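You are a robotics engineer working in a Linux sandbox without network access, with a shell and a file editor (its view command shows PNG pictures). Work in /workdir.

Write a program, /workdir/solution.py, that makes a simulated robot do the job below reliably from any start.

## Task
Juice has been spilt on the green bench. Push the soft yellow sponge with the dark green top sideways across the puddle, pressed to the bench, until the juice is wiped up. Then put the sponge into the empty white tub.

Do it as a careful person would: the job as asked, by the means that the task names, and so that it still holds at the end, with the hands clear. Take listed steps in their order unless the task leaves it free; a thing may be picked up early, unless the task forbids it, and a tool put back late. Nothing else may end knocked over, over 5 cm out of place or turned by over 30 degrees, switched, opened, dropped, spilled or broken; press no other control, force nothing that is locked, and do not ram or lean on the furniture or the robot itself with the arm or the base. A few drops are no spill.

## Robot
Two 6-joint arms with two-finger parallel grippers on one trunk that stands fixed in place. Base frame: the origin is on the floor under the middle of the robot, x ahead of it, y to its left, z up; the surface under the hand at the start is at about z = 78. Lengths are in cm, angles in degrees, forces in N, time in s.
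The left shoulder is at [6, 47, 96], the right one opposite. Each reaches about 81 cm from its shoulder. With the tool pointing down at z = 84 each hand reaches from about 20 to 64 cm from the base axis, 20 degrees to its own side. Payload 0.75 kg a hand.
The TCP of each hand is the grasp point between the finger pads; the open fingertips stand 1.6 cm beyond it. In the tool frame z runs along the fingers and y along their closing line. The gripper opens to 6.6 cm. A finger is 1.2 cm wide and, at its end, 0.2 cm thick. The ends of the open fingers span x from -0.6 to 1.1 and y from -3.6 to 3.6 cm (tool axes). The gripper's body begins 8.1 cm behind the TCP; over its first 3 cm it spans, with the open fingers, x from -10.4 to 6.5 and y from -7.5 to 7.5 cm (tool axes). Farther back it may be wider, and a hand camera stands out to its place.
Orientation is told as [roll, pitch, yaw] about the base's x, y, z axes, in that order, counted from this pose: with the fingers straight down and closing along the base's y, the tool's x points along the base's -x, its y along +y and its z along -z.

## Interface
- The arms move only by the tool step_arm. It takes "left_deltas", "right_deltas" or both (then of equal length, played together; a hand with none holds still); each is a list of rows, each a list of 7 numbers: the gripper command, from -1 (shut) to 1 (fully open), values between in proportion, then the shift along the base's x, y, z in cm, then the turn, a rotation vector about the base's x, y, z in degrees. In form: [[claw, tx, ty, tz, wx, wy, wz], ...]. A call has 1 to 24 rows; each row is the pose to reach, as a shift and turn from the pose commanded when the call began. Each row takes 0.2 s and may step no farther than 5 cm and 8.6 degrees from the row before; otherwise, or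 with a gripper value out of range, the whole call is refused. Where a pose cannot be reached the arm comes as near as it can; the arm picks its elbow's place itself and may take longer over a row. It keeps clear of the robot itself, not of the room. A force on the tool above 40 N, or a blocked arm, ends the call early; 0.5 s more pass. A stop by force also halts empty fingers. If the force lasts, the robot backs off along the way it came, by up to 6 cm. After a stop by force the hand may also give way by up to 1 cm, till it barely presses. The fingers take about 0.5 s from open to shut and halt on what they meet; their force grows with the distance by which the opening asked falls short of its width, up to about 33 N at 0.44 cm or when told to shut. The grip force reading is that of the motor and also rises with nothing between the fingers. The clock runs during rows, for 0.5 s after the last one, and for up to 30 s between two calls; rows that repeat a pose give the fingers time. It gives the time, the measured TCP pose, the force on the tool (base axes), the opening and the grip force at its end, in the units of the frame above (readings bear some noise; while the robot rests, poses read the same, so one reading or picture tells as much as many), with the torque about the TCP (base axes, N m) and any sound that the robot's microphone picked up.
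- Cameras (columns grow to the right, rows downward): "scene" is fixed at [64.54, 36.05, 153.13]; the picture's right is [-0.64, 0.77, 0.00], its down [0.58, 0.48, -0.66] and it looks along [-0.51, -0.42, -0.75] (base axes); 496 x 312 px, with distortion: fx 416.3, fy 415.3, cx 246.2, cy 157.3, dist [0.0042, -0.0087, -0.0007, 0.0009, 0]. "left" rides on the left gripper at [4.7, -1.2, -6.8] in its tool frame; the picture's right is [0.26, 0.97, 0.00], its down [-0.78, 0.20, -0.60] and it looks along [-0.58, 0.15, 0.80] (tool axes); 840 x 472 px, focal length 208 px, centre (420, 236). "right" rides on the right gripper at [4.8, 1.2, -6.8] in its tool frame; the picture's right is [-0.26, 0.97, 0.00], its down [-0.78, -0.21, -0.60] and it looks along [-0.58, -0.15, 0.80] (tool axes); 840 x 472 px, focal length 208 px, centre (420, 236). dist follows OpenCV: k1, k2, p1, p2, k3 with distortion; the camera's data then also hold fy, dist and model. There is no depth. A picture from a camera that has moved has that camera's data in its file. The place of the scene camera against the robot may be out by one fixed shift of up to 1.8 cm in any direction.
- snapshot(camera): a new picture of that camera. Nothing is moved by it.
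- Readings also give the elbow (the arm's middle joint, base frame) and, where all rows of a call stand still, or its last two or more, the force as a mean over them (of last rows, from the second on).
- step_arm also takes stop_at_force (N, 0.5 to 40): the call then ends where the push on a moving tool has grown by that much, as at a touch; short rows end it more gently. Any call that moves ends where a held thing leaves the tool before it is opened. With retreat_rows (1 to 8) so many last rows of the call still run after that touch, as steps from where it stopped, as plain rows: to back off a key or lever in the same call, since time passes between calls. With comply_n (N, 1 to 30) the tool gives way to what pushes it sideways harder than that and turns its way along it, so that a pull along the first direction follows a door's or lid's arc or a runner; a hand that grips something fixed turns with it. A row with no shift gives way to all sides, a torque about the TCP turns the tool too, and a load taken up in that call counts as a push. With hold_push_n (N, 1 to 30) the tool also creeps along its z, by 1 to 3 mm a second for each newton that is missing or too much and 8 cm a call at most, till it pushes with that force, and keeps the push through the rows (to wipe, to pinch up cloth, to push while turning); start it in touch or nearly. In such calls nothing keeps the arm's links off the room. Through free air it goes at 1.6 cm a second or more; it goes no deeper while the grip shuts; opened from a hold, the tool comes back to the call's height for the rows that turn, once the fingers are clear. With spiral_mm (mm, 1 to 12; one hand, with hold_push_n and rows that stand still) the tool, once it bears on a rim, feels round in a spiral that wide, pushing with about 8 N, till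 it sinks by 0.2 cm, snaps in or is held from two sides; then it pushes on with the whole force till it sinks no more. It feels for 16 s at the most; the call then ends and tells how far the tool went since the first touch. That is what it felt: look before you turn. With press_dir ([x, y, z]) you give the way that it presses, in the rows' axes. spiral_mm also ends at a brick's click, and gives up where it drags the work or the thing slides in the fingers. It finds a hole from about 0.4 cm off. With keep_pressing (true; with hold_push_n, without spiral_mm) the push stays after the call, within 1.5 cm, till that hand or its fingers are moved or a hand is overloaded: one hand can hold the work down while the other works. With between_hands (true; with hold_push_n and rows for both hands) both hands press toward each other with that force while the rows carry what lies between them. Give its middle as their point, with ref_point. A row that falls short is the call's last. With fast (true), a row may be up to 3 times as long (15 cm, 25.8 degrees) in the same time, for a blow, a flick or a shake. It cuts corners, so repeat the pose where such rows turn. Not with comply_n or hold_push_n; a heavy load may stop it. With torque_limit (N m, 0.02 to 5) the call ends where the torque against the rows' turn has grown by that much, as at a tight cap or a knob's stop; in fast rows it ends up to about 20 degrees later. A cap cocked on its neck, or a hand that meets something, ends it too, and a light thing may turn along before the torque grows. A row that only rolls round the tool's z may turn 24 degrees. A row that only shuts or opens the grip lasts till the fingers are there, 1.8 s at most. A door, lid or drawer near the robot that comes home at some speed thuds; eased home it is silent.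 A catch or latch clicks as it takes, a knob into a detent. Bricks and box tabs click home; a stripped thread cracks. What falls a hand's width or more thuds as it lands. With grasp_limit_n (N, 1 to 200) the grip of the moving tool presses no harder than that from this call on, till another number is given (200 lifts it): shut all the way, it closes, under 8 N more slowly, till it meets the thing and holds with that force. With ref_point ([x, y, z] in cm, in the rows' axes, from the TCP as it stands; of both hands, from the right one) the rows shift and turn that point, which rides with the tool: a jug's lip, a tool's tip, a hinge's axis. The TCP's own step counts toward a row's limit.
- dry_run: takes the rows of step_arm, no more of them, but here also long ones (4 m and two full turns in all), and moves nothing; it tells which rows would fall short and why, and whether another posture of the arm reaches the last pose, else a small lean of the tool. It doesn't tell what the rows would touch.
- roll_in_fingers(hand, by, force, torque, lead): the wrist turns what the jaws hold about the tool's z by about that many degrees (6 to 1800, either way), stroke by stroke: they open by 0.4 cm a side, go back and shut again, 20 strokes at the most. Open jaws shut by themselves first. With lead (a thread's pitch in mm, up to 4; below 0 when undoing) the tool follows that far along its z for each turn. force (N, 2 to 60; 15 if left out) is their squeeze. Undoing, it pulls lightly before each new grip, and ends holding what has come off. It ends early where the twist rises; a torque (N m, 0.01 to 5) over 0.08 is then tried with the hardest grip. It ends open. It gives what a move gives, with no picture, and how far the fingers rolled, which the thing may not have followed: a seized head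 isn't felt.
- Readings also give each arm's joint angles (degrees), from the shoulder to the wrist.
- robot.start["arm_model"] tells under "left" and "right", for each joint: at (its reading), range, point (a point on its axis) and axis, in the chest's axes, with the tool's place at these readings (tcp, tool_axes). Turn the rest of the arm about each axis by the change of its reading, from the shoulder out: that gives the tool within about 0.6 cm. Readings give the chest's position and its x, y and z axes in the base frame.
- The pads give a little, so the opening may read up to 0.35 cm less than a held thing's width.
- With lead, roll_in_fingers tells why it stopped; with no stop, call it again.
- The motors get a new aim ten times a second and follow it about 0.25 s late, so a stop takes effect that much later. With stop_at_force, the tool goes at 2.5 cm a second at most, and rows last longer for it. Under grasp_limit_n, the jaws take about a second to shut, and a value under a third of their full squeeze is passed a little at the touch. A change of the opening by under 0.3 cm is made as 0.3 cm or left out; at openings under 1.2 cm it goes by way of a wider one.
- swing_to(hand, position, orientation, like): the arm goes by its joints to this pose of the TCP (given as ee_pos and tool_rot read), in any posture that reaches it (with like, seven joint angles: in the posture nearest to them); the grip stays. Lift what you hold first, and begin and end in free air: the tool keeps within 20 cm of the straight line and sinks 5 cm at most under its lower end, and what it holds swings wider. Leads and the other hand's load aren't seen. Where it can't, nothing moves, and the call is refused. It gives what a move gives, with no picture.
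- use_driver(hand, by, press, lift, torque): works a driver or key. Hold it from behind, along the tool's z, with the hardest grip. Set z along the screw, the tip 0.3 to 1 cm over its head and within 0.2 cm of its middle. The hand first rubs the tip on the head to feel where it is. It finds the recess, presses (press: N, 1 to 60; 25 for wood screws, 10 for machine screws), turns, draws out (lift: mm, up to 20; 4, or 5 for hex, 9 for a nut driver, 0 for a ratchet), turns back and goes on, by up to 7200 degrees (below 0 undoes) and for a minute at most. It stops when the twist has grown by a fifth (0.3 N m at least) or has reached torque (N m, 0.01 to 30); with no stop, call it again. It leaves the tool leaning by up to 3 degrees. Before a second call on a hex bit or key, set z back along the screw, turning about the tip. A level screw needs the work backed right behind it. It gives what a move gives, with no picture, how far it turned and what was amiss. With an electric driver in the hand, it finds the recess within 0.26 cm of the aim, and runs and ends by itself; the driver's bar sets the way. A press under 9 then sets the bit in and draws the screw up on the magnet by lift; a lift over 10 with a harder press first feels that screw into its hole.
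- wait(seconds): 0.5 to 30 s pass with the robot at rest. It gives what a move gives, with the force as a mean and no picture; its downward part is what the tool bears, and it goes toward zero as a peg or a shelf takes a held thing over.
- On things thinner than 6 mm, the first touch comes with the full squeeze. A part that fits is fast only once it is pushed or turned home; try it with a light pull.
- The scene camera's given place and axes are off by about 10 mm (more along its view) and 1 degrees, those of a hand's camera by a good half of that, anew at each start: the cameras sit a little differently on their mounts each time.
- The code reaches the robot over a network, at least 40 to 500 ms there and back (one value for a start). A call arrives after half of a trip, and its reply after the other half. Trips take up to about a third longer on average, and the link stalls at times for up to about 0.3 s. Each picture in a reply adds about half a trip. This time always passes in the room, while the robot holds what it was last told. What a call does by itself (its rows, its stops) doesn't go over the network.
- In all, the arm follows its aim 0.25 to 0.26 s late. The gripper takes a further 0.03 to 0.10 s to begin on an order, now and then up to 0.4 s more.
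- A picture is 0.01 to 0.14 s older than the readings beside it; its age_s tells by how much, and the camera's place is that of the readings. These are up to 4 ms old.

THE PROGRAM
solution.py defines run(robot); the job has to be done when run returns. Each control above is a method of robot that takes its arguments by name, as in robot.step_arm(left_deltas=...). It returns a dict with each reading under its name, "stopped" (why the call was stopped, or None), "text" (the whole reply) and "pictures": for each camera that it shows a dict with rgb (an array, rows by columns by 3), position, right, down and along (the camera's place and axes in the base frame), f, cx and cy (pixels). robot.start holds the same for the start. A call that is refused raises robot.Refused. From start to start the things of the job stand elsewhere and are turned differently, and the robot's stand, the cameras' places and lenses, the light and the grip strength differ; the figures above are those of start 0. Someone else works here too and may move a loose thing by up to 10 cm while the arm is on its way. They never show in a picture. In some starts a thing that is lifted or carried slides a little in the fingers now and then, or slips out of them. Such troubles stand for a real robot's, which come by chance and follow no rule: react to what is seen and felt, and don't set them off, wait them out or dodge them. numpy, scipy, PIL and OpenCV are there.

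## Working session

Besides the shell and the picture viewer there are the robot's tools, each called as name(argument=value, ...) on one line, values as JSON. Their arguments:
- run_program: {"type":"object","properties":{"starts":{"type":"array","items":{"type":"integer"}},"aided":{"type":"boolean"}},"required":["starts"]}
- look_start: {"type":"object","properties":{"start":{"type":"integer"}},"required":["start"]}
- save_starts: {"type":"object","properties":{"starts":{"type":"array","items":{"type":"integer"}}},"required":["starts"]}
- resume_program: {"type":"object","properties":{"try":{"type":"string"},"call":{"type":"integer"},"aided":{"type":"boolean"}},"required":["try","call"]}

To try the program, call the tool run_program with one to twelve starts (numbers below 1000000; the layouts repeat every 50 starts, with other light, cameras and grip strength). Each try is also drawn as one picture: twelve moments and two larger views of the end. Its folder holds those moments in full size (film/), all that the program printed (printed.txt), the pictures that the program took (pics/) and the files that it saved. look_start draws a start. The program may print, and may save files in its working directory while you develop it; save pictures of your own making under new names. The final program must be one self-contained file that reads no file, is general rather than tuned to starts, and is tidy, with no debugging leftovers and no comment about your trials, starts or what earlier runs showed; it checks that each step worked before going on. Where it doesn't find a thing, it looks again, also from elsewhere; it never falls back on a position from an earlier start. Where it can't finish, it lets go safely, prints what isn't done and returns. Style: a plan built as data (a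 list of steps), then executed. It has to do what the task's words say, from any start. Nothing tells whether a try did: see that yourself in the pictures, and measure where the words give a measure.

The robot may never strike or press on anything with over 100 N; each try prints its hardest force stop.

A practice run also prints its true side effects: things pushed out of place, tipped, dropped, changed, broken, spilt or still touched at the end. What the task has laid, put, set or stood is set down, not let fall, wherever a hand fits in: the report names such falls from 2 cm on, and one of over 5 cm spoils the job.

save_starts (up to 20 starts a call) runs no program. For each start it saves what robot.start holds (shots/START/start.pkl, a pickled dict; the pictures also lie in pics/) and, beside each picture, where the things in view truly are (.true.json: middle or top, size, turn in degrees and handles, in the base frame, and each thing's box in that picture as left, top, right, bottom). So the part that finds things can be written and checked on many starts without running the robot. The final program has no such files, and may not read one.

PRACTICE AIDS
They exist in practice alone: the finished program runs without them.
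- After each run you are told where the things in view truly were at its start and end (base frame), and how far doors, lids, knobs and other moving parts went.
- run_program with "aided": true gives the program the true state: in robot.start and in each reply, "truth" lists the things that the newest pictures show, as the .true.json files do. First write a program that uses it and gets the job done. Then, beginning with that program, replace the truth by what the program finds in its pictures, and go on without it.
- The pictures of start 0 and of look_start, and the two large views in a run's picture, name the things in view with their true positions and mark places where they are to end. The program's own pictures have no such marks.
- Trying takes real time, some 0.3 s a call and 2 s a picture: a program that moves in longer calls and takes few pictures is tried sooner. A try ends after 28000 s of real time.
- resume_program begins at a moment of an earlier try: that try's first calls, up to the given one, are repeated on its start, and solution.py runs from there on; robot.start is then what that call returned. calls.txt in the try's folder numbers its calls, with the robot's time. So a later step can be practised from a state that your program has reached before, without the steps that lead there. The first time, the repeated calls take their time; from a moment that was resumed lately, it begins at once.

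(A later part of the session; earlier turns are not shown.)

```bash
cd /workdir; ls; ls runs | tail -20; wc -l src/*; cat src/a_see.py
```

```text
dev
pics
runs
shots
solution.py
src
start0
013_start59
013_start62
014_start50
014_start53
014_start54
014_start56
014_start58
014_start60
014_start61
014_start65
014_start66
014_start67
015_start50
015_start53
015_start54
015_start56
015_start58
015_start60
015_start65
015_start66
  333 src/a_see.py
  206 src/b_move.py
  525 src/c_job.py
 1064 total
"""Wipe the spilt juice up with the sponge, then put the sponge into the white tub.

The right hand takes the sponge, wipes, and sets it down. Once the bench is seen to be dry, the hand
that reaches the tub takes the sponge there. Lengths are in cm, angles in degrees.
"""
from dataclasses import dataclass

import cv2
import numpy as np
from scipy.ndimage import distance_transform_edt, map_coordinates
from scipy.optimize import least_squares
from scipy.spatial.transform import Rotation

BENCH_Z = 78.0
CELL = 0.5                      # raster over the part of the bench that the arms can work on
GRID = np.stack(np.meshgrid(np.arange(12, 72, CELL), np.arange(-56, 56, CELL), indexing="ij"), -1)

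FINGER_TIP = 1.6                # how far the fingertips stand beyond the TCP
FULL_OPENING = 6.6
TOOL_DOWN = np.diag([-1.0, 1.0, -1.0])


class Trouble(Exception):
    """A step did not work."""


class OutOfReach(Trouble):
    """The hand cannot get to the sponge."""


# ---------------------------------------------------------------- geometry

def unit(vector):
    return vector / np.linalg.norm(vector)


def heading(yaw):
    return np.array([np.cos(np.radians(yaw)), np.sin(np.radians(yaw))])


def bearing(vector):
    return np.degrees(np.arctan2(vector[1], vector[0]))


def wrap(angle, period=360.0):
    return (angle + period / 2) % period - period / 2


def turn(rotation_vector):
    return Rotation.from_rotvec(rotation_vector, degrees=True).as_matrix()


def turn_between(first, second):
    return Rotation.from_matrix(second @ first.T).as_rotvec(degrees=True)


def make_pose(xy, z, yaw, lean=0.0, roll=0.0):
    """A hand pose. Lean tips the fingers toward the yaw's heading, roll about that heading."""
    return np.array([xy[0], xy[1], z, yaw, lean, roll], float)


def at_height(pose, z):
    return make_pose(pose[:2], z, *pose[3:])


def frame(yaw):
    """The directions along and across this heading."""
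    return np.array([heading(yaw), heading(yaw + 90)])


def shifted(pose, along, across=0.0):
    return make_pose(pose[:2] + np.array([along, across]) @ frame(pose[3]), *pose[2:])


def tool_axes(pose):
    return Rotation.from_euler("ZXY", [pose[3], pose[5], -pose[4]], degrees=True).as_matrix() @ TOOL_DOWN


def tip_pose(xy, height, yaw, lean, roll=0.0, finger=0):
    """The pose that puts a fingertip (-1 or 1), or the point between them (0), at this height over the bench."""
    pose = make_pose(xy, BENCH_Z + height, yaw, lean, roll)
    pose[:3] -= tool_axes(pose) @ [0, finger * FULL_OPENING / 2, FINGER_TIP]
    return pose


def cell_values(raster, points):
    """The values of a raster on GRID at bench points."""
    index = (np.asarray(points) - GRID[0, 0]) / CELL
    return map_coordinates(raster, [index[..., 0], index[..., 1]], order=1)


@dataclass(frozen=True)
class Shape:
    """A thing whose outline from above is a rounded rectangle."""
    name: str
    length: float
    width: float
    corner: float
    top: float                  # height of the outline over the bench
    skirt: float                # how far the outline's colour reaches down the sides
    band: float                 # and how far inward

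    def distance(self, points, xy, yaw):
        """Signed distance of points from the outline, below 0 inside."""
        over = np.abs((points - xy) @ frame(yaw).T) - [self.length / 2 - self.corner, self.width / 2 - self.corner]
        return np.linalg.norm(over.clip(0), axis=-1) + over.max(-1).clip(None, 0) - self.corner


SPONGE = Shape("sponge", 9.4, 6.4, 0.8, 3.2, 0.2, 3.3)
TUB = Shape("white tub", 16.6, 12.55, 2.6, 5.45, 0.6, 1.7)


@dataclass
class Sighting:
    """Where a thing was seen, and what its outline tells about the hand that saw it."""
    xy: np.ndarray
    yaw: float
    coverage: float             # share of the outline that was seen
    tilt: np.ndarray
    rise: float

    @property
    def whole(self):
        return self.coverage > 0.55

    def agrees(self, other, distance, angle):
        return np.linalg.norm(self.xy - other.xy) < distance and abs(wrap(self.yaw - other.yaw, 180)) < angle


# ---------------------------------------------------------------- seeing

def grow(mask, pixels):
    return cv2.dilate(np.uint8(mask), np.ones((2 * pixels + 1,) * 2, np.uint8)) > 0


def without_specks(mask):
    return cv2.morphologyEx(np.uint8(mask), cv2.MORPH_OPEN, np.ones((3, 3), np.uint8)) > 0


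def contours(mask):
    return [c[:, 0] for c in cv2.findContours(np.uint8(mask), cv2.RETR_EXTERNAL, cv2.CHAIN_APPROX_NONE)[0]]


class View:
    """One picture, sorted into colours that are judged against the bench's own."""

    def __init__(self, picture, hand=None):
        self.hand = hand
        self.focal = np.array([picture["f"], picture.get("fy", picture["f"])])
        self.centre = np.array([picture["cx"], picture["cy"]])
        self.position = np.array(picture["position"], float)
        self.axes = np.array([picture["right"], picture["down"], picture["along"]]).T
        if hand:
            self.tcp, self.tool = hand.read_tool()
        smooth = cv2.GaussianBlur(np.float32(picture["rgb"]) / 255, (0, 0), 0.8)
        hue, self.saturation, self.value = cv2.split(cv2.cvtColor(smooth, cv2.COLOR_RGB2HSV))
        teal = (hue > 150) & (hue < 185) & (self.saturation > 0.4) & (self.value > 0.15)
        bench_hue, bench_value = (np.median(hue[teal]), np.median(self.value[teal])) if teal.any() else (169, 0.4)
        light = self.value / bench_value
        coloured = self.saturation * light > 0.12
        self.robot = ~coloured & (light < 1.1)
        self.black = ~coloured & (light < 0.62)
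        self.bench = coloured & (hue > bench_hue - 19) & (hue < bench_hue + 14) & (light < 1.9)
        self.green = without_specks(coloured & (hue > bench_hue - 54) & (hue <= bench_hue - 19))
        self.yellow = coloured & (hue >= 43) & (hue < 75) & (self.saturation > 0.3)
        self.orange = (hue > 15) & (hue < 43) & (self.saturation > 0.25) & (light > 0.6)
        self.floor = coloured & (hue >= 75) & (hue <= bench_hue - 54)
        self.white = (self.saturation < 0.27) & (light > 1.2) & ~self.bench

    def camera(self, tilt=None, rise=None):
        """The camera's true place and axes, given the errors of the hand that carries it."""
        if not self.hand:
            return self.position, self.axes
        error = self.hand.error(self.tcp, tilt)
        arm = self.position + self.tool @ self.hand.mount - self.tcp
        return self.tcp + [0, 0, self.hand.rise if rise is None else rise] + error @ arm, error @ self.axes

    def on_plane(self, pixels, height, tilt=None, rise=None):
        """Where the pixels' rays meet the plane at this height over the bench, and how far off."""
        position, axes = self.camera(tilt, rise)
        rays = np.c_[(pixels - self.centre) / self.focal, np.ones(len(pixels))] @ axes.T
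        depth = (BENCH_Z + height - position[2]) / np.minimum(rays[:, 2], -1e-3)
        return position[:2] + depth[:, None] * rays[:, :2], depth

    def from_above(self, mask, height=0.0):
        """A mask redrawn on GRID, as if all of it lay at this height over the bench."""
        position, axes = self.camera()
        local = (np.dstack([GRID, np.full(GRID.shape[:2], BENCH_Z + height)]) - position) @ axes
        pixels = np.float32(self.centre + self.focal * local[..., :2] / np.maximum(local[..., 2:], 1e-3))
        pixels[local[..., 2] < 1] = -9
        return cv2.remap(np.float32(mask), pixels.clip(-9, 9999), None, cv2.INTER_LINEAR)

    def area(self, mask, height, zone):
        """The cm² of a mask that lie, at this height, within a zone of GRID."""
        return self.from_above(mask, height)[zone].sum() * CELL ** 2

    def find(self, shape, expected=None):
        """The sponge or the tub: matched roughly from above, unless its place and yaw are given, then fitted."""
        if shape is SPONGE:
            body, beside = self.green, self.bench | self.yellow | self.white
        else:
            body, beside = self.white, self.bench
        camera, _ = self.camera()
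        steep = np.linalg.norm(GRID - camera[:2], axis=-1) < 2.3 * (camera[2] - BENCH_Z - shape.top)
        evidence = self.from_above(body, shape.top) - self.from_above(beside & ~body, shape.top)
        rough = expected or self.match(evidence * steep, shape)
        if rough is None:
            return None
        behind = beside if shape is SPONGE else beside | self.floor
        usable = grow(without_specks(behind & ~body), 3) & ~grow(without_specks(self.black), 3)
        usable[:2] = usable[-2:] = usable[:, :2] = usable[:, -2:] = False
        edge = np.concatenate(contours(body))
        return self.fit(edge[usable[edge[:, 1], edge[:, 0]]], shape, *rough)

    @staticmethod
    def match(evidence, shape):
        """The place and yaw at which the evidence is for the thing inside its outline, against it around."""
        span = int(np.hypot(shape.length, shape.width) / 2 / CELL) + 4
        offsets = CELL * (np.indices((2 * span + 1,) * 2).transpose(1, 2, 0) - span)
        best, rough = 0.2, None
        for yaw in range(0, 180, 9):
            distance = shape.distance(offsets, np.zeros(2), yaw)
            inside, around = (distance < -0.2) & (distance > -shape.band), (distance > 0.4) & (distance < 2.0)
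            scores = []
            for zone, sign in ((inside, 1), (around, -1)):
                vote = sign * evidence
                scores.append(cv2.filter2D(np.where(vote > 0, vote, 2 * vote), -1, np.float32(zone / zone.sum()),
                                           borderType=cv2.BORDER_CONSTANT))
            score = np.minimum((scores[0] + scores[1]) / 2, 2 * np.minimum(*scores))
            if score.max() > best:
                best, rough = score.max(), (GRID.reshape(-1, 2)[score.argmax()], float(yaw))
        return rough

    def fit(self, edge, shape, xy, yaw):
        """Fit the outline to edge pixels; its known size also tells the hand's tilt and height."""
        known = np.r_[self.hand.tilt, self.hand.rise] if self.hand else np.zeros(3)
        doubt = self.hand.doubt if self.hand else np.ones(3)

        def misses(guess, pixels):
            layers = []
            for height in (shape.top, shape.top - shape.skirt):
                points, depth = self.on_plane(pixels, height, guess[3:5], guess[5])
                layers.append(shape.distance(points, guess[:2], guess[2]) * self.focal[0] / depth)
            return np.minimum(*layers) + 0.5

        def cost(guess, pixels, scale):
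            miss = misses(guess, pixels)
            tempered = np.sign(miss) * scale * np.sqrt(np.log1p((miss / scale) ** 2))
            return np.r_[tempered * np.sqrt(60 / len(pixels)), (guess[3:] - known) / doubt]

        guess = np.r_[xy, yaw, known]
        for gate, scale in ((1.5, 4.0), (0.6, 1.2)):
            points, _ = self.on_plane(edge, shape.top, guess[3:5], guess[5])
            near = edge[np.abs(shape.distance(points, guess[:2], guess[2])) < gate]
            if len(near) < 25:
                return None
            guess = least_squares(cost, guess, args=(near[::1 + len(near) // 250], scale), max_nfev=25).x
        points, _ = self.on_plane(near[np.abs(misses(guess, near)) < 2], shape.top, guess[3:5], guess[5])
        coverage = len(np.unique(bearing((points - guess[:2]).T) // 10)) / 36
        if coverage < 0.33:
            return None
        return Sighting(guess[:2], guess[2], coverage, guess[3:5], guess[5])

    def juice(self):
        """The orange patches on the bench, largest first."""
        patches = []
        for contour in contours(cv2.morphologyEx(np.uint8(self.orange), cv2.MORPH_CLOSE, np.ones((5, 5), np.uint8))):
            outline, _ = self.on_plane(contour, 0.1)
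            if len(contour) < 6 or (outline < GRID[0, 0]).any() or (outline > GRID[-1, -1]).any():
                continue
            filled = cv2.fillPoly(np.zeros(self.orange.shape, np.uint8), [contour], 1)
            core = (cv2.erode(filled, np.ones((3, 3), np.uint8)) > 0) & (self.saturation > 0.4)
            low, middle, high = np.percentile(self.value[core], [10, 50, 90]) if core.any() else (0, 1, 1)
            hidden = grow(filled, 3) & self.black
            whole = not hidden.any() and not (filled[[0, -1]].any() or filled[:, [0, -1]].any())
            patches.append(Patch(outline, cv2.contourArea(np.float32(outline)), high - low < 0.27 * middle, whole))
        return sorted(patches, key=lambda patch: -patch.area)

    def puddle(self):
        return next((patch for patch in self.juice() if patch.smooth and patch.area > 5), None)

    def mount_shift(self):
        """How far the camera sits from its given place, told by the open fingertips, or None."""
        corners = np.array([[0.6, side * FULL_OPENING / 2, FINGER_TIP] for side in (-1, 1)])

        def project(points, shift):
            local = ((np.asarray(points) - shift) @ self.tool.T + self.tcp - self.position) @ self.axes
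            return self.centre + self.focal * local[:, :2] / local[:, 2:]

        seen = []
        for corner in corners:
            rim = [0.3, 0.7 * np.sign(corner[1]), -1]
            tip, on_end, on_rim = project([corner, corner - [1, 0, 0], corner + rim], np.zeros(3))
            end, rim = unit(on_end - tip), unit(on_rim - tip)
            window = cv2.circle(np.zeros(self.black.shape, np.uint8), tuple(int(c) for c in tip), 60, 1, -1)
            blobs = contours(without_specks(window & self.black))
            if not blobs:
                return None
            finger = max(blobs, key=cv2.contourArea)
            tip = finger[np.argmin(finger @ (end + rim))]
            lines = [self.dark_edge(tip, end, -rim, np.arange(2, 12)), self.dark_edge(tip, rim, -end, np.arange(4, 26))]
            seen.append(np.linalg.lstsq(*map(np.array, zip(*lines)), rcond=None)[0])
        result = least_squares(lambda shift: (project(corners, shift) - seen).ravel(), np.zeros(3))
        return result.x if np.abs(result.fun).max() < 2 and np.abs(result.x).max() < 2 else None

    def dark_edge(self, start, along, outward, steps):
        """The line (normal, offset) at which a finger's edge gives way to the lighter background."""
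        across = np.arange(-6, 6.1, 0.5)
        for _ in range(2):
            normal = np.array([-along[1], along[0]])
            normal *= np.sign(normal @ outward)
            samples = start + steps[:, None, None] * along + across[None, :, None] * normal
            rising = np.diff(map_coordinates(self.value, [samples[..., 1], samples[..., 0]], order=1))
            weight = (rising - 0.6 * rising.max(1, keepdims=True)).clip(0) + 1e-9
            offsets = weight @ (across[1:] - 0.25) / weight.sum(1)
            slope, offset = np.polyfit(steps, offsets, 1) if len(steps) > 15 else (0, np.median(offsets))
            start, along = start + offset * normal, unit(along + slope * normal)
        return normal, normal @ start


@dataclass
class Patch:
    """An orange patch on the bench."""
    outline: np.ndarray
    area: float
    smooth: bool                # evenly lit, as a liquid is and wood is not
    whole: bool                 # not cut by the picture's border or a finger

    @property
    def xy(self):
        return (self.outline.min(0) + self.outline.max(0)) / 2
```

```bash
cd /workdir; cat src/b_move.py; cat dev/build.py; cat dev/x_faults.py
```

```text
# ---------------------------------------------------------------- moving

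JOINTS = [0, 1, 3, 4, 5, 6]     # the readings' third joint is fixed
SLACK = np.array([0.15, 0.8, 0.45, 0.3, 0.3, 0.2])   # how far friction keeps each joint behind its aim
WRIST_LENGTH = 20.0
WRIST_REACH = 58.0              # from the shoulder, with the elbow still bent
CAMERA_PLACE = np.array([4.8, 0.0, -6.8])
LEANS = np.arange(0.0, 39.0, 2.0)
LOOK_Z = BENCH_Z + 20
TRAVEL_Z = BENCH_Z + 12         # the open fingers pass over the things on the bench
MOST_ROWS = 20
FIRST_DOUBT, LATER_DOUBT = np.array([4.0, 4.0, 0.6]), np.array([1.5, 1.5, 0.3])   # of a hand's tilt and height


class Hand:
    """One arm. It is sent to true poses; what it has learnt about its own errors is taken off."""

    def __init__(self, robot, side, readings):
        self.robot, self.side, self.readings = robot, side, readings
        model, chest = robot.start["arm_model"][side], np.array(robot.start["chest position"])
        self.model_angles = np.array(model["at"])[JOINTS]
        self.model_points = np.array(model["point"])[JOINTS] + chest
        self.model_axes = np.array(model["axis"])[JOINTS]
        self.model_tool = np.array(model["tcp"]) + chest, np.array(model["tool_axes"]).T
        self.shoulder = self.model_points[1]
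        self.opening = FULL_OPENING
        self.drag = np.zeros(6)                 # the side, -1 to 1, on which each joint's slack is taken up
        self.mount, self.mount_shifts = np.zeros(3), []
        self.tilt, self.rise, self.doubt = np.zeros(2), 0.0, FIRST_DOUBT
        self.view(robot.start["pictures"][side])

    def read(self, name):
        return self.readings[f"{self.side}_{name}"]

    def read_tool(self):
        axes = Rotation.from_euler("xyz", self.read("tool_rot"), degrees=True).as_matrix() @ TOOL_DOWN
        return np.array(self.read("ee_pos")), axes

    def azimuth(self, point):
        return bearing(point[:2] - self.shoulder[:2])

    def error(self, point, tilt=None):
        """The turn from the read to the true tool. It goes round with the arm."""
        tilt, azimuth = self.tilt if tilt is None else tilt, self.azimuth(point)
        return turn(np.r_[tilt[0] * heading(azimuth) + tilt[1] * heading(azimuth + 90), 0])

    @property
    def pose(self):
        tcp, axes = self.read_tool()
        yaw, roll, pitch = Rotation.from_matrix(self.error(tcp) @ axes @ TOOL_DOWN).as_euler("ZXY", degrees=True)
        return make_pose(tcp, tcp[2] + self.rise, self.azimuth(tcp) + wrap(yaw - self.azimuth(tcp)), -pitch, roll)

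    @property
    def holds(self):
        return self.opening < FULL_OPENING and self.read("gripper_force") > 1.0

    def reaches(self, pose, spare=0.0):
        lean, roll = heading(pose[4]), heading(pose[5])
        fingers = np.r_[lean[1] * heading(pose[3]) + lean[0] * roll[1] * heading(pose[3] + 90), -lean[0] * roll[0]]
        wrist = pose[:3] - WRIST_LENGTH * fingers
        return np.linalg.norm(wrist - self.shoulder) < WRIST_REACH - spare

    def pose_along(self, xy, z, yaw, leans=LEANS, spare=0.0):
        """The most upright pose within reach that heads outward along the line of this yaw, or None."""
        yaw = self.azimuth(xy) + wrap(yaw - self.azimuth(xy), 180)
        poses = (make_pose(xy, z, yaw, lean) for lean in leans)
        return next((pose for pose in poses if self.reaches(pose, spare)), None)

    def pose_to_see(self, xy, z=LOOK_Z):
        """A pose from which this bench point shows clear of the fingers, or None."""
        yaw = self.azimuth(xy)
        for lean in LEANS:
            camera = tool_axes(make_pose(xy, z, yaw, lean)) @ CAMERA_PLACE
            ahead = (z + camera[2] - BENCH_Z) * np.tan(np.radians(lean + 8))
            pose = make_pose(xy - camera[:2] - ahead * heading(yaw), z, yaw, lean)
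            if self.reaches(pose):
                return pose
        return None

    def view(self, picture=None):
        view = View(picture or self.robot.snapshot(camera=self.side)["pictures"][self.side], self)
        if self.opening == FULL_OPENING and view.tcp[2] > BENCH_Z + 6 and len(self.mount_shifts) < 7:
            shift = view.mount_shift()
            if shift is not None:
                self.mount_shifts.append(shift)
                self.mount = np.median(self.mount_shifts, 0)
        return view

    def learn(self, sighting):
        """Take over the tilt and height errors from a thing whose outline was well seen."""
        change = np.r_[sighting.tilt - self.tilt, sighting.rise - self.rise]
        if sighting.coverage < 0.7 or not self.mount_shifts:
            return
        if (np.abs(change) < 2 * self.doubt).all():
            self.tilt, self.rise, self.doubt = sighting.tilt, sighting.rise, LATER_DOUBT
        else:
            self.doubt = FIRST_DOUBT

    def kinematics(self, angles):
        """The tool's place and axes at these joint angles, and its Jacobian per degree."""
        axes, origin, joints = np.eye(3), np.zeros(3), []
        for point, axis, change in zip(self.model_points, self.model_axes, angles - self.model_angles):
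            joints.append((axes @ point + origin, axes @ axis))
            turned = axes @ turn(axis * change)
            axes, origin = turned, origin + (axes - turned) @ point
        tcp = axes @ self.model_tool[0] + origin
        points, directions = map(np.array, zip(*joints))
        return tcp, axes @ self.model_tool[1], np.c_[np.radians(np.cross(directions, tcp - points)), directions].T

    def joints_for(self, tcp, axes, angles):
        weight = np.array([1, 1, 1, 0.35, 0.35, 0.35])
        for _ in range(4):
            at, at_axes, jacobian = self.kinematics(angles)
            weighted, miss = weight[:, None] * jacobian, weight * np.r_[tcp - at, turn_between(at_axes, axes)]
            angles = angles + np.linalg.solve(weighted.T @ weighted + 1e-3 * np.eye(6), weighted.T @ miss)
        return angles, jacobian

    def aims(self, poses, in_air):
        """What to command for the poses. In free air, each aim leads the joints by their slack."""
        angles, aims = np.array(self.read("joint angles"))[JOINTS], []
        for pose in poses:
            tcp, axes = pose[:3] - [0, 0, self.rise], self.error(pose).T @ tool_axes(pose)
            reached, jacobian = self.joints_for(tcp, axes, angles)
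            if aims and in_air:
                self.drag += (np.sign(reached - angles) - self.drag) * np.minimum(1, np.abs(reached - angles) / 0.3)
            angles, lead = reached, jacobian @ (SLACK * self.drag)
            aim = tcp + lead[:3], turn(lead[3:]) @ axes
            if aims:
                shift, swing = aim[0] - aims[-1][0], turn_between(aims[-1][1], aim[1])
                if np.linalg.norm(shift) > 4.9 or np.linalg.norm(swing) > 8.5:
                    aims.append((aim[0] - shift / 2, turn(-swing / 2) @ aim[1]))
            aims.append(aim)
        return aims

    def follow(self, waypoints, step=3.0, **options):
        """Go through the poses, by rows of at most this step."""
        for _ in range(5):
            poses = [self.pose]
            for goal in waypoints:
                change = goal - poses[-1]
                rows = max(np.linalg.norm(change[:3]) / step, np.linalg.norm(change[3:]) / min(7, 4 * step))
                poses += list(np.linspace(poses[-1], goal, max(1, int(np.ceil(rows))) + 1)[1:])
            aims = self.aims(poses, in_air=not options)
            batches = (aims[first:first + 1 + MOST_ROWS] for first in range(0, len(aims) - 1, MOST_ROWS))
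            if all(self.send([np.r_[tcp - start[0], turn_between(start[1], axes)] for tcp, axes in rest], **options)
                   for start, *rest in batches):
                return
            if not self.holds:
                raise Trouble(f"the sponge slipped out of the {self.side} hand")
            passed = np.linalg.norm((np.array(poses) - self.pose) * [1, 1, 1, 0.2, 0.2, 0.2], axis=1).argmin()
            waypoints = poses[passed + 1:] or poses[-1:]
        raise Trouble(f"the sponge keeps sliding in the {self.side} hand")

    def go(self, pose, tolerance=1.5, step=3.0, via=()):
        self.follow([*via, pose], step)
        for _ in range(2):
            if np.linalg.norm(self.pose[:3] - pose[:3]) > tolerance:
                self.follow([pose], step)
        if np.linalg.norm(self.pose[:3] - pose[:3]) > tolerance + 1.5:
            raise Trouble(f"the {self.side} hand did not get where it was sent")

    def glide(self, pose):
        """Go slowly and in short legs, each of which makes up for what the one before has strayed."""
        start = self.pose
        for share in (0.15, 0.35, 0.65, 1.0):
            self.follow([start + share * (pose - start)], step=0.6)

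    def above(self, pose, z):
        """The pose at this height, drawn toward the shoulder as far as the reach demands."""
        pose = at_height(pose, z)
        while not self.reaches(pose, -1.0):
            pose[:2] -= 0.5 * heading(self.azimuth(pose))
        return pose

    def lift(self, z, step=2.0):
        self.go(self.above(self.pose, z), step=step)

    def travel(self, pose, tolerance=1.5):
        """Go to a pose over the things on the bench."""
        here = self.pose
        far = np.linalg.norm(pose[:2] - here[:2]) > 3 or abs(pose[3] - here[3]) > 20
        self.go(pose, tolerance, via=[self.above(end, TRAVEL_Z) for end in (here, pose) if far and end[2] < TRAVEL_Z])

    def set_opening(self, opening):
        """On the soft sponge, the opening sets the squeeze."""
        openings = np.linspace(self.opening, opening, 4)[1:]
        self.opening = opening
        for _ in range(3):
            if self.send([np.zeros(6)] * len(openings), openings):
                return
            openings = [opening] * 2

    def send(self, moves, openings=None, **options):
        """Run the rows. False if they ended because the sponge gave in the fingers, which it may do without leaving."""
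        openings = [self.opening] * len(moves) if openings is None else openings
        rows = [[float(2 * opening / FULL_OPENING - 1), *map(float, move)] for opening, move in zip(openings, moves)]
        try:
            reply = self.robot.step_arm(**{f"{self.side}_deltas": rows}, **options)
        except self.robot.Refused as refusal:
            raise Trouble(f"a move was refused ({refusal})") from refusal
        self.readings.update(reply)
        if reply["stopped"]:
            self.drag[:] = 0
            if "held thing" not in reply["stopped"]:
                raise Trouble(f"a move was stopped ({reply['stopped']})")
        return not reply["stopped"]
"""python3 dev/build.py [debug] [extra.py]: joins src/* into solution.py"""
import sys,re
src=''.join(open(f'/workdir/src/{n}.py').read().rstrip('\n')+'\n\n\n' for n in('a_see','b_move','c_job')).rstrip('\n')+'\n'
if 'debug' in sys.argv:
    for x in sys.argv[2:]: src+='\n\n'+open(x).read()
    src+='\n\n'+open('/workdir/dev/wrap.py').read()
else:
    src=''.join(l for l in src.splitlines(True) if 'print("DBG' not in l)
open('/workdir/solution.py','w').write(src); compile(src,'solution.py','exec'); print(len(src.splitlines()),'lines')
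FAULTS={(32.78, 13.5, 105.62): 'slip_wipe', (32.72, 13.69, 105.98): 'slip_tub', (27.86, 8.2, 109.42): 'tub_fwd', (28.43, 5.98, 108.61): 'tub_side', (32.96, 13.07, 102.04): 'sponge_off', (26.94, 10.82, 107.33): 'slip_relay', (37.51, 18.52, 102.13): 'poor_wipe', (33.02, 12.63, 102.1): 'slip_tub2'}

_plain_run=run
def run(robot):
    fault=min(FAULTS.items(),key=lambda kv:np.linalg.norm(np.array(kv[0])-robot.start['left_ee_pos']))[1]; print('FAULT',fault); done=[]
    follow=Hand.follow
    def slipping(self,waypoints,step=3.0,**o):
        goal=waypoints[-1]; here=self.pose
        tag={'slip_wipe':'wipe','slip_relay':'set the','slip_tub':'put the','slip_tub2':'put the'}.get(fault)
        if tag and not done and _TAG[0].startswith(tag) and self.holds and not o and np.linalg.norm(goal[:2]-here[:2])>6:
            done.append(1); share={'slip_tub':0.62,'slip_tub2':0.8}.get(fault,0.5)
            mid=(waypoints[1] if len(waypoints)==3 else here+share*(goal-here))
            follow(self,[mid],step); w=self.opening
            for op in (6.6,6.6,w,w): robot.step_arm(**{self.side+'_deltas':[[2*op/6.6-1,0,0,0,0,0,0]]*2})
            waypoints=[goal]
        return follow(self,waypoints,step,**o)
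    Hand.follow=slipping
    over=Job.over_tub
    def over_tub(self,hand):
        if fault.startswith('tub_') and not done:
            done.append(1); p=over(self,hand); t=self.seen[TUB]
            t.xy=t.xy-(9.5*heading(p[3]) if fault=='tub_fwd' else 9*heading(p[3]-70))
        return over(self,hand)
    Job.over_tub=over_tub
    hover=Job.hover_over_sponge
    def hover2(self,hand):
        if fault=='sponge_off' and hand.side not in done:
            done.append(hand.side); self.seen[SPONGE].xy=self.seen[SPONGE].xy+(np.array([4,-9]) if hand.side=='right' else np.array([-7,4]))
        return hover(self,hand)
    Job.hover_over_sponge=hover2
    lanes=Job.lanes
    def lanes2(self,yaw):
        L=lanes(self,yaw)
        if fault=='poor_wipe' and not done: done.append(1); return [L[0]-5.5*heading(yaw)]
        return L
    Job.lanes=lanes2
    _plain_run(robot)
```

```bash
cd /workdir; cat src/c_job.py
```

```text
# ---------------------------------------------------------------- the bench

# In tool axes: the flanks of the open fingers, the near edge of the gripper's body, and the camera.
HAND_OUTLINE = np.array([[0, side * (4.0 + 0.42 * back), FINGER_TIP - back] for side in (-1, 1) for back in range(10)]
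                        + [[6.5, across, -8.1] for across in (-7.5, -4, 4, 7.5)] + [[6.5, 0, -5.5]])


def convex_cover(points):
    """The cells of GRID within the convex hull of bench points."""
    cells = np.int32(np.round((points - GRID[0, 0]) / CELL))[:, ::-1]
    return cv2.fillConvexPoly(np.zeros(GRID.shape[:2], np.uint8), cv2.convexHull(cells), 1) > 0


def signed_distances(taken):
    return CELL * (distance_transform_edt(~taken) - distance_transform_edt(taken))


class BenchMap:
    """Which parts of the bench have been seen to be free."""

    def __init__(self):
        self.bare, self.spill, self.tub = np.zeros((3, *GRID.shape[:2]), bool)
        self.distances = self.clearances = np.zeros(self.bare.shape)
        self.blur = np.full(self.bare.shape, np.inf)    # how far a tilt of the camera displaces each cell, per radian

    def add_view(self, view):
        """Each cell is judged by the latest view that saw it nearly as well as any did."""
        camera, _ = view.camera()
        height, aside = camera[2] - BENCH_Z, np.linalg.norm(GRID - camera[:2], axis=-1)
        blur = height + aside ** 2 / height
        bare = view.from_above(view.bench) > 0.5
        veiled = grow(view.robot | view.green | view.yellow, 4)
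        taken = without_specks(view.from_above(~view.bench & ~veiled) > 0.5)
        judged = (aside < min(24, 1.4 * height)) & (bare | taken) & (blur < 1.2 * self.blur)
        self.bare[judged] = bare[judged]
        self.blur[judged] = np.minimum(self.blur, blur)[judged]
        self.measure()

    def add_thing(self, shape, seen):
        """The sponge stands on free bench. The tub is drawn in, since its walls mirror the bench's colour."""
        distance = shape.distance(GRID, seen.xy, seen.yaw)
        if shape is SPONGE:
            self.bare |= distance < 1.5
        else:
            self.tub = distance < 0.5
        self.measure()

    def add_spill(self, outline):
        self.spill |= grow(convex_cover(outline), 3)
        self.measure()

    def measure(self):
        """The sponge must keep to the bench; the hand may also stand out over its near edge."""
        taken = without_specks(~without_specks(self.bare | self.spill))
        extent = convex_cover(GRID[~taken]) if not taken.all() else ~taken
        off_edge = (extent.cumsum(0) < 3) & extent.any(0)
        self.distances = signed_distances(taken | self.tub)
        self.clearances = signed_distances(taken & ~off_edge | self.tub)

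    def room(self, points):
        """How far the points are from the bench's edge and from anything on it."""
        return cell_values(self.distances, points)

    def room_for_sponge(self, points, yaw, flanks=()):
        """The same for the sponge, and places that far to its sides, with the TCP at the points."""
        outline = [(along, across) for along in (-4.3, -2, 2, 4.3) for across in (-3, 0, 3)]
        outline += [(0, flank) for flank in flanks]
        return self.room(np.asarray(points)[..., None, :] + np.array(outline) @ frame(yaw)).min(-1)

    def room_for_hand(self, pose):
        """How far the low parts of the open hand are from anything on the bench."""
        points = pose[:3] + HAND_OUTLINE @ tool_axes(pose).T
        return cell_values(self.clearances, points[points[:, 2] < BENCH_Z + TUB.top + 0.8, :2]).min(initial=9.0)

    def free_stretch(self, line, yaw, opening):
        """The ends of the part of a line of points on which the held sponge meets nothing."""
        room = self.room_for_sponge(line, yaw, np.array([-1, 1]) * (opening / 2 + 2.7))
        best = np.argmax(np.minimum(room, 1.0) - 0.01 * np.linalg.norm(line - line.mean(0), axis=1))
        stops = np.r_[-1, np.flatnonzero(room < min(0.7, room[best] - 0.5)), len(line)]
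        return line[[stops[stops < best].max() + 1, stops[stops > best].min() - 1]]

    def detour(self, start, goal):
        """The point by way of which a low carry keeps farthest from other things."""
        ways = (start + goal) / 2 + np.mgrid[-10:11:2, -10:11:2].reshape(2, -1).T
        paths = np.concatenate([np.linspace(start, ways, 12), np.linspace(ways, goal, 12)])
        steps = np.linalg.norm(np.diff(paths, axis=0), axis=-1)
        return ways[(steps * (1 + (7.5 - self.room(paths[1:])).clip(0) ** 2)).sum(0).argmin()]


# ---------------------------------------------------------------- the job

HOVER_Z = BENCH_Z + SPONGE.top + FINGER_TIP + 2.2
GRIP_DEPTH = 2.1                # of the fingertips under the sponge's top
GRIP_OPENING = 3.8
GRIP_LEANS = LEANS[LEANS < 27]
GRIP_SETBACK = 0.9              # from the sponge's middle toward the end by which the fingers leave it
# One finger's way in: its gap to the sponge's side, its depth, and the roll that keeps the other finger high.
ENTRY = [(0.8, -1.2, 20), (0.8, 0.3, 18), (0.5, 0.9, 16), (-0.1, 0.9, 14), (-0.4, 0.9, 10), (-1.0, 0.9, 0)]
SLIDE_OFF = 5.5                 # how far the open fingers slide along the sponge to be past its end
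CARRY_LIFT, TUB_LIFT = 3.0, TUB.top + 2.0
TIPS_IN_TUB = 2.2               # the least height at which the fingers can open inside the tub's rim
PRESS = dict(hold_push_n=5.0, press_dir=[0, 0, -1])
RUN_OUT = 4.8                   # of a stroke beyond the juice
DROPS = 0.6                     # cm² of juice that count as wiped up


def finger_beside(hover, side, gap, depth, roll):
    """The pose that has one fingertip this far beside and under the top edge of the sponge below the hover pose."""
    beside = shifted(hover, -GRIP_SETBACK, side * (FULL_OPENING / 2 + gap))
    return tip_pose(beside[:2], SPONGE.top - depth, hover[3], hover[4], -side * roll, side)


class Job:
    def __init__(self, robot):
        self.robot = robot
        readings = dict(robot.start)
        self.hands = {side: Hand(robot, side, readings) for side in ("left", "right")}
        self.roles = dict(self.hands)
        self.middle = np.array([self.hands["left"].shoulder[0] + 30, 0.0])
        self.bench = BenchMap()
        self.seen = {}          # the latest sighting of each shape
        self.site = None        # where the puddle lay
        self.juice = None       # outline points of the juice as last seen
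        self.held_at = None     # the hand's pose when it took the sponge off the bench
        self.stowed = False     # whether the sponge was last seen in the tub

    def sponge_is_out(self):
        return not self.stowed

    # looking

    def look(self, hand):
        """The map is drawn by the wiping hand alone, so that it shares that hand's errors."""
        view = hand.view()
        if hand.side == "right":
            self.bench.add_view(view)
        return view

    def sight(self, hand, shape):
        view = self.look(hand)
        seen = view.find(shape)
        print("DBG sight", shape.name, seen)
        if seen and np.linalg.norm(seen.xy - view.tcp[:2]) < 8:
            hand.learn(seen)
        return seen

    def note(self, shape, seen):
        self.seen[shape] = seen
        self.bench.add_thing(shape, seen)

    def guesses(self, hand, spot, last=None):
        """Places to look at: the last known one, what each camera suggests, then all within reach."""
        if last:
            yield last.xy
        for camera in (hand.side, "scene", *(side for side in self.hands if side != hand.side)):
            found = spot(View(self.robot.snapshot(camera=camera)["pictures"][camera], self.hands.get(camera)))
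            if found:
                yield found.xy
        for radius, azimuth in ((42, 45), (56, 55), (56, 35), (40, 20), (64, 48)):
            yield hand.shoulder[:2] + radius * heading(-np.sign(hand.shoulder[1]) * azimuth)

    def search(self, hand, name, guesses, spot):
        """Look at each guess from above, and follow up what shows there until it is right under the camera."""
        for guess in guesses:
            for _ in range(3):
                pose = hand.pose_to_see(guess)
                if pose is None:
                    break
                hand.travel(pose)
                found = spot()
                if not found:
                    break
                if np.linalg.norm(found.xy - guess) < 3 and found.whole:
                    return found
                guess = found.xy
        raise Trouble(f"the {name} was not found")

    def locate(self, hand, shape):
        guesses = self.guesses(hand, lambda view: view.find(shape), self.seen.get(shape))
        self.note(shape, self.search(hand, shape.name, guesses, lambda: self.sight(hand, shape)))

    def find_sponge(self, hand):
        self.locate(hand, SPONGE)

    def find_tub(self, hand):
        self.locate(hand, TUB)

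    def watch_tub(self):
        """See from where the hands are whether the tub has been moved."""
        for hand in self.hands.values():
            seen = hand.view().find(TUB)
            print("DBG watch", hand.side, seen)
            if seen and seen.whole:
                if not seen.agrees(self.seen[TUB], 1.5, 8):
                    self.note(TUB, seen)
                return

    def look_into_tub(self, hand):
        self.find_tub(hand)
        tub, view = self.seen[TUB], hand.view()
        distance = TUB.distance(GRID, tub.xy, tub.yaw)
        inside = view.area(view.green | view.yellow, TUB.top, distance < -1.0)
        on_rim = view.area(view.green | view.yellow, TUB.top, np.abs(distance + 0.5) < 0.3)
        print("DBG in tub", inside, on_rim)
        self.stowed = inside > 18 and on_rim < 2

    def check_stowed(self, hand):
        self.look_into_tub(hand)
        if not self.stowed:
            raise Trouble("the sponge does not lie in the tub")

    def survey_middle(self, hand):
        for pose in (make_pose(self.middle - [3, 7], LOOK_Z, 0), hand.pose_to_see(self.middle)):
            hand.travel(pose)
            self.look(hand)

    def find_juice(self, hand):
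        puddle = self.search(hand, "puddle", self.guesses(hand, View.puddle), lambda: self.look(hand).puddle())
        self.site, self.juice = puddle.xy, puddle.outline
        self.bench.add_spill(puddle.outline)
        print("DBG puddle", puddle.xy, puddle.area)

    def check_dry(self, hand):
        hand.travel(hand.pose_to_see(self.site))
        sponge = self.seen[SPONGE]
        patches = [patch for patch in hand.view().juice()
                   if np.linalg.norm(patch.xy - self.site) < 14 and self.bench.room([patch.xy])[0] > -0.5
                   and SPONGE.distance(patch.xy, sponge.xy, sponge.yaw) > 2]
        print("DBG left", [(patch.xy.round(1), round(patch.area, 2)) for patch in patches])
        if sum(patch.area for patch in patches) > DROPS:
            self.juice = np.concatenate([patch.outline for patch in patches])
            self.bench.add_spill(self.juice)
            raise Trouble("some juice is left")

    # taking and leaving the sponge

    def check_held(self, hand):
        if not hand.holds:
            raise Trouble(f"the sponge is not in the {hand.side} hand")

    def hover_over_sponge(self, hand):
        """Come close over the sponge and follow it until it lies still."""
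        for _ in range(7):
            before, rise = self.seen[SPONGE], hand.rise
            poses = (hand.pose_along(before.xy, HOVER_Z, before.yaw, GRIP_LEANS, spare) for spare in (2.5, 0.0))
            pose = next((pose for pose in poses if pose is not None), None)
            if pose is None:
                raise OutOfReach(f"the sponge is too far for the {hand.side} hand")
            hand.travel(pose, 0.7)
            seen = self.sight(hand, SPONGE)
            if not seen:
                break
            self.note(SPONGE, seen)
            if seen.whole and seen.agrees(before, 0.5, 4) and abs(seen.rise - rise) < 0.3:
                return make_pose(seen.xy, HOVER_Z, pose[3] + wrap(seen.yaw - pose[3], 180), pose[4])
        raise Trouble("the sponge did not stay under the hand")

    def room_to_enter(self, hover, side):
        stages = ENTRY[1], (ENTRY[-1][0], GRIP_DEPTH, 0)
        return min(self.bench.room_for_hand(finger_beside(hover, side, *stage)) for stage in stages)

    def take_sponge(self, hand):
        """The sponge only just fits the jaws: one finger goes down beside it and nudges it under the other."""
        hover = self.hover_over_sponge(hand)

        def merit(side):
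            pose = finger_beside(hover, side, *ENTRY[0])
            stretch = side * np.sin(np.radians(hand.azimuth(pose) - pose[3]))
            return min(1.5, self.room_to_enter(hover, side)) + 9 * hand.reaches(pose) - 0.5 * stretch

        side = max((-1, 1), key=merit)
        stages = [finger_beside(hover, side, *stage) for stage in ENTRY]
        hand.go(stages[0], 0.6)
        for stage in stages[1:]:
            hand.follow([stage], step=0.4)
        if not self.straddles_sponge(hand):
            hand.follow(stages[-2:1:-1], step=0.5)
            raise Trouble("the fingers did not get round the sponge")
        hand.go(finger_beside(hover, side, ENTRY[-1][0], GRIP_DEPTH, 0), 0.4, step=0.5)
        self.held_at = hand.pose
        print("DBG held_at", self.held_at, hand.tilt, hand.rise)
        hand.set_opening(GRIP_OPENING)
        self.check_held(hand)
        hand.lift(self.held_at[2] + CARRY_LIFT)
        self.check_held(hand)

    def straddles_sponge(self, hand):
        """Whether the sponge lies flat and midway between the open fingers."""
        here = hand.pose
        seen = hand.view().find(SPONGE, (shifted(here, GRIP_SETBACK)[:2], here[3]))
        print("DBG entry", seen and (frame(here[3]) @ (seen.xy - here[:2]), seen.coverage, seen.rise - hand.rise, wrap(seen.yaw - here[3], 180)))
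        return bool(seen and abs(seen.rise - hand.rise) < 0.75
                    and abs((seen.xy - here[:2]) @ heading(here[3] + 90)) < 0.65)

    def is_past_sponge(self, hand):
        view, here = hand.view(), hand.pose
        between = (np.abs((GRID - here[:2]) @ frame(here[3]).T) < [0.75, 2.0]).all(-1)
        print("DBG between", view.area(view.green, SPONGE.top, between))
        return view.area(view.green, SPONGE.top, between) < 1.5

    def let_go(self, hand):
        """The sponge clings to fingers that rise beside it, so they first leave it lengthwise."""
        hand.set_opening(FULL_OPENING)
        start = hand.pose
        for raised in (0.0, 0.5, -0.4) if start[2] < HOVER_Z - 1.5 else ():
            level = at_height(start, start[2] + raised)
            if raised:
                hand.glide(level)       # this also brings back what was dragged along
            hand.glide(shifted(level, -SLIDE_OFF))
            if self.is_past_sponge(hand):
                break
        hand.lift(max(start[2], HOVER_Z + 1), step=0.8)

    def carry_low(self, hand, pose):
        """Take the sponge over a pose on the bench, by a way on which it could not fall far."""
        here, tub = hand.pose, self.seen[TUB]
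        at_tub = TUB.distance(here[:2], tub.xy, tub.yaw) < 0 or here[2] > self.held_at[2] + TUB.top
        start, goal = (hand.above(end, self.held_at[2] + (TUB_LIFT if at_tub else CARRY_LIFT)) for end in (here, pose))
        way = (start + goal) / 2
        way[:2] = self.bench.detour(start[:2], goal[:2])
        hand.go(goal, 1.0, step=2.0, via=[start, way])
        self.check_held(hand)

    def set_down(self, hand, pose):
        self.carry_low(hand, pose)
        hand.go(at_height(pose, self.held_at[2] + 0.1), 0.6, step=0.8)
        self.note(SPONGE, Sighting(shifted(pose, GRIP_SETBACK)[:2], pose[3], 0.0, hand.tilt, hand.rise))
        self.let_go(hand)

    def relay_merit(self, mine, theirs):
        """How good a place is for one hand to leave the sponge at and another to take it from."""
        leaving = min(self.bench.room_for_hand(shifted(mine, -back)) for back in (0, SLIDE_OFF))
        entering = max(self.room_to_enter(theirs, side) for side in (-1, 1))
        lying = self.bench.room_for_sponge(theirs[:2], theirs[3]) + 0.5
        hiding = max(0, 12 - np.linalg.norm(theirs[:2] - self.site)) if self.site is not None else 0
        crowding = sum(max(0, 2.5 - room) ** 2 for room in (leaving, entering, lying))
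        return -0.4 * crowding - (theirs[4] / 14) ** 2 - 0.1 * (mine[4] - self.held_at[4]) - 0.3 * hiding

    def hand_over(self, hand, taker):
        """Set the sponge down beside the puddle's place, where the taker can get it upright and with room to spare."""
        spots = GRID[::3, ::3].reshape(-1, 2)
        spots = spots[(self.bench.room(spots) > 3) & (np.linalg.norm(spots - self.middle, axis=1) < 20)]
        options = []
        for yaw in range(0, 180, 15):
            for xy in spots[self.bench.room_for_sponge(spots, yaw) > 0]:
                mine = hand.pose_along(xy, self.held_at[2], yaw, self.held_at[4] + LEANS[:5:2], spare=2.0)
                theirs = None if mine is None else taker.pose_along(xy, HOVER_Z, yaw, GRIP_LEANS[::2], spare=2.5)
                if theirs is not None:
                    mine = shifted(mine, -GRIP_SETBACK)
                    twist = abs(mine[3] - hand.azimuth(xy)) + abs(theirs[3] - taker.azimuth(xy))
                    options.append((self.relay_merit(mine, theirs) - 0.003 * twist, mine, theirs))
        if not options:
            raise Trouble("there is no free place that both hands reach")
        print("DBG relay", max(options, key=lambda option: option[0]))
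        self.set_down(hand, max(options, key=lambda option: option[0])[1])

    # wiping

    def lanes(self, yaw):
        """Lines of points across the juice: through its middle, then from its far edge to its near one."""
        spread = self.juice @ frame(yaw).T
        low, high = spread.min(0), spread.max(0)
        reach = max(1.0, (high[0] - low[0]) / 2 - 1.8)
        offsets = np.r_[0, np.linspace(reach, -reach, 1 + int(np.ceil(reach / 2.5)))]
        across = np.arange(low[1] - RUN_OUT, high[1] + RUN_OUT, CELL)
        lanes = (low[0] + high[0]) / 2 + offsets - GRIP_SETBACK
        return [np.c_[np.full(len(across), lane), across] @ frame(yaw) for lane in lanes]

    def wipe(self, hand):
        """Press the sponge on the bench beside the juice and push it across, to and fro."""
        yaw, z = hand.azimuth(self.juice.mean(0)), self.held_at[2]
        lanes = self.lanes(yaw)
        lean = next((lean for lean in LEANS if all(hand.reaches(make_pose(point, z, yaw, lean))
                                                   for lane in lanes for point in lane[[0, -1]])), LEANS[-1])
        self.watch_tub()
        ends = self.bench.free_stretch(lanes[0], yaw, hand.opening)
        run_up = np.linalg.norm(ends - lanes[0].mean(0), axis=1)
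        start = make_pose(ends[int(run_up[1] > run_up[0] + 1)], z, yaw, lean)
        self.carry_low(hand, start)
        self.look(hand)
        hand.go(start, 1.0, step=0.8)
        hand.send([np.zeros(6)] * 6, **PRESS)
        for lane in lanes:
            self.watch_tub()
            here = hand.pose
            ends = sorted(self.bench.free_stretch(lane, yaw, hand.opening), key=lambda end: np.linalg.norm(end - here[:2]))
            print("DBG stroke", np.array(ends).ravel(), yaw, lean)
            hand.follow([make_pose(end, here[2], yaw, lean) for end in ends], step=1.0, **PRESS)
            self.check_held(hand)
        hand.lift(z + CARRY_LIFT)

    # putting away

    def share_out(self):
        """The right hand takes the sponge to the tub if it easily can, otherwise the left one."""
        self.watch_tub()
        tub = self.seen[TUB]
        easy = self.hands["right"].pose_along(tub.xy, TRAVEL_Z, tub.yaw, LEANS[:4], spare=2.5) is not None
        self.roles["stowing"], self.roles["idle"] = (self.hands[side] for side in ("left", "right")[::-1 if easy else 1])

    def over_tub(self, hand):
        """The pose in which the fingers are to open in the tub."""
        tub = self.seen[TUB]
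        pose = hand.pose_along(tub.xy, TRAVEL_Z, tub.yaw, LEANS[LEANS > self.held_at[4] - 5])
        if pose is None:
            raise Trouble(f"the tub is too far for the {hand.side} hand")
        return tip_pose(tub.xy, TIPS_IN_TUB, pose[3], pose[4])

    def put_in_tub(self, hand):
        """Hold the sponge over the tub until that is seen to stand still, then lower it in."""
        clear = self.held_at[2] + TUB_LIFT
        hand.lift(clear)
        asides = list(np.sign(hand.shoulder[1]) * np.array([0.0, -6.0, 6.0]))
        for _ in range(9):
            pose = at_height(self.over_tub(hand), clear)
            hand.go(hand.above(shifted(pose, -2.0 - 0.12 * pose[4], asides[0]), clear), 1.0, step=2.0)
            self.check_held(hand)
            before, view = self.seen[TUB], hand.view()
            seen = view.find(TUB) or view.find(TUB, (before.xy, before.yaw))
            print("DBG tub", asides[0], seen)
            if not seen:
                asides.append(asides.pop(0))
                continue
            self.note(TUB, seen)
            if seen.agrees(before, 0.8, 6):
                break
        else:
            raise Trouble("the tub was not seen to stand still")
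        pose = self.over_tub(hand)
        hand.go(at_height(pose, clear - 0.5), 0.5, step=1.0)
        hand.go(pose, 0.4, step=0.8)
        self.note(SPONGE, Sighting(pose[:2], pose[3], 0.0, hand.tilt, hand.rise))
        self.let_go(hand)

    def park(self, hand):
        """Wait to the side, abreast of the tub, so that the fingers do not hide it."""
        x = np.clip(self.seen[TUB].xy[0] - 1, 30, 42) if TUB in self.seen else self.middle[0]
        hand.travel(make_pose([x, 0.66 * hand.shoulder[1]], LOOK_Z + 4, 0), 2.5)

    def free_hands(self):
        """Set down whatever is held, and lift the hands clear."""
        for hand in self.hands.values():
            try:
                if hand.holds:
                    self.set_down(hand, self.held_at)
            except Trouble as trouble:
                print(f"While setting the sponge down, {trouble}.")
            try:
                if hand.opening < FULL_OPENING or hand.pose[2] < HOVER_Z - 1.5:
                    self.let_go(hand)
            except Trouble as trouble:
                print(f"While letting go, {trouble}.")


# ---------------------------------------------------------------- the plan

@dataclass(frozen=True)
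class Step:
    name: str
    action: object
    hands: tuple                # sides or roles
    again_from: str = None      # the step to go back to if this one fails, if not itself
    needed: object = None       # a test of whether there is anything to do


RETAKE, RESTOW = "find the sponge", "choose the hand for the tub"
PLAN = [
    Step("gauge the right hand on the sponge", Job.find_sponge, ("right",)),
    Step("clear the right hand", Job.park, ("right",)),
    Step("find the tub", Job.find_tub, ("left",)),
    Step("clear the left hand", Job.park, ("left",)),
    Step("look for free bench", Job.survey_middle, ("right",)),
    Step("find the juice", Job.find_juice, ("right",)),
    Step(RETAKE, Job.find_sponge, ("right",)),
    Step("take the sponge", Job.take_sponge, ("right",), RETAKE),
    Step("wipe the juice up", Job.wipe, ("right",), RETAKE),
    Step("see which hand is to take over", Job.share_out, (), RETAKE),
    Step("set the sponge down", Job.hand_over, ("right", "stowing"), RETAKE),
    Step("check that the bench is dry", Job.check_dry, ("right",), RETAKE),
    Step(RESTOW, Job.share_out, ()),
    Step("clear the other hand", Job.park, ("idle",), RESTOW),
    Step("look into the tub", Job.look_into_tub, ("stowing",), RESTOW),
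    Step("find the sponge again", Job.find_sponge, ("stowing",), RESTOW, Job.sponge_is_out),
    Step("take the sponge up", Job.take_sponge, ("stowing",), RESTOW, Job.sponge_is_out),
    Step("put the sponge into the tub", Job.put_in_tub, ("stowing",), RESTOW, Job.sponge_is_out),
    Step("check that the sponge is in the tub", Job.check_stowed, ("stowing",), RESTOW),
    Step("withdraw", Job.park, ("stowing",)),
]
SETBACKS = 10


def fetch_plan(side, again_from):
    """The other hand brings the sponge within reach of the hand on this side."""
    other = "left" if side == "right" else "right"
    return [
        Step("make way", Job.park, (side,), again_from),
        Step("find the sponge with the other hand", Job.find_sponge, (other,), again_from),
        Step("take the sponge with the other hand", Job.take_sponge, (other,), again_from),
        Step("bring the sponge within reach", Job.hand_over, (other, side), again_from),
        Step("make way again", Job.park, (other,), again_from),
    ]


def run(robot):
    job, steps, setbacks = Job(robot), list(PLAN), 0
    while steps:
        step = steps[0]
        hands = [job.roles[role] for role in step.hands]
        try:
            if not step.needed or step.needed(job):
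                print("DBG step", step.name)
                step.action(job, *hands)
            steps.pop(0)
        except Trouble as trouble:
            print(f"Could not {step.name}: {trouble}.")
            job.free_hands()
            setbacks += 1
            if setbacks > SETBACKS:
                print("Giving up. Not done: " + "; ".join(each.name for each in steps) + ".")
                return
            again_from = step.again_from or step.name
            steps = PLAN[[each.name for each in PLAN].index(again_from):]
            if isinstance(trouble, OutOfReach):
                steps = fetch_plan(hands[0].side, again_from) + steps
    print("The juice is wiped up and the sponge is in the tub.")
```

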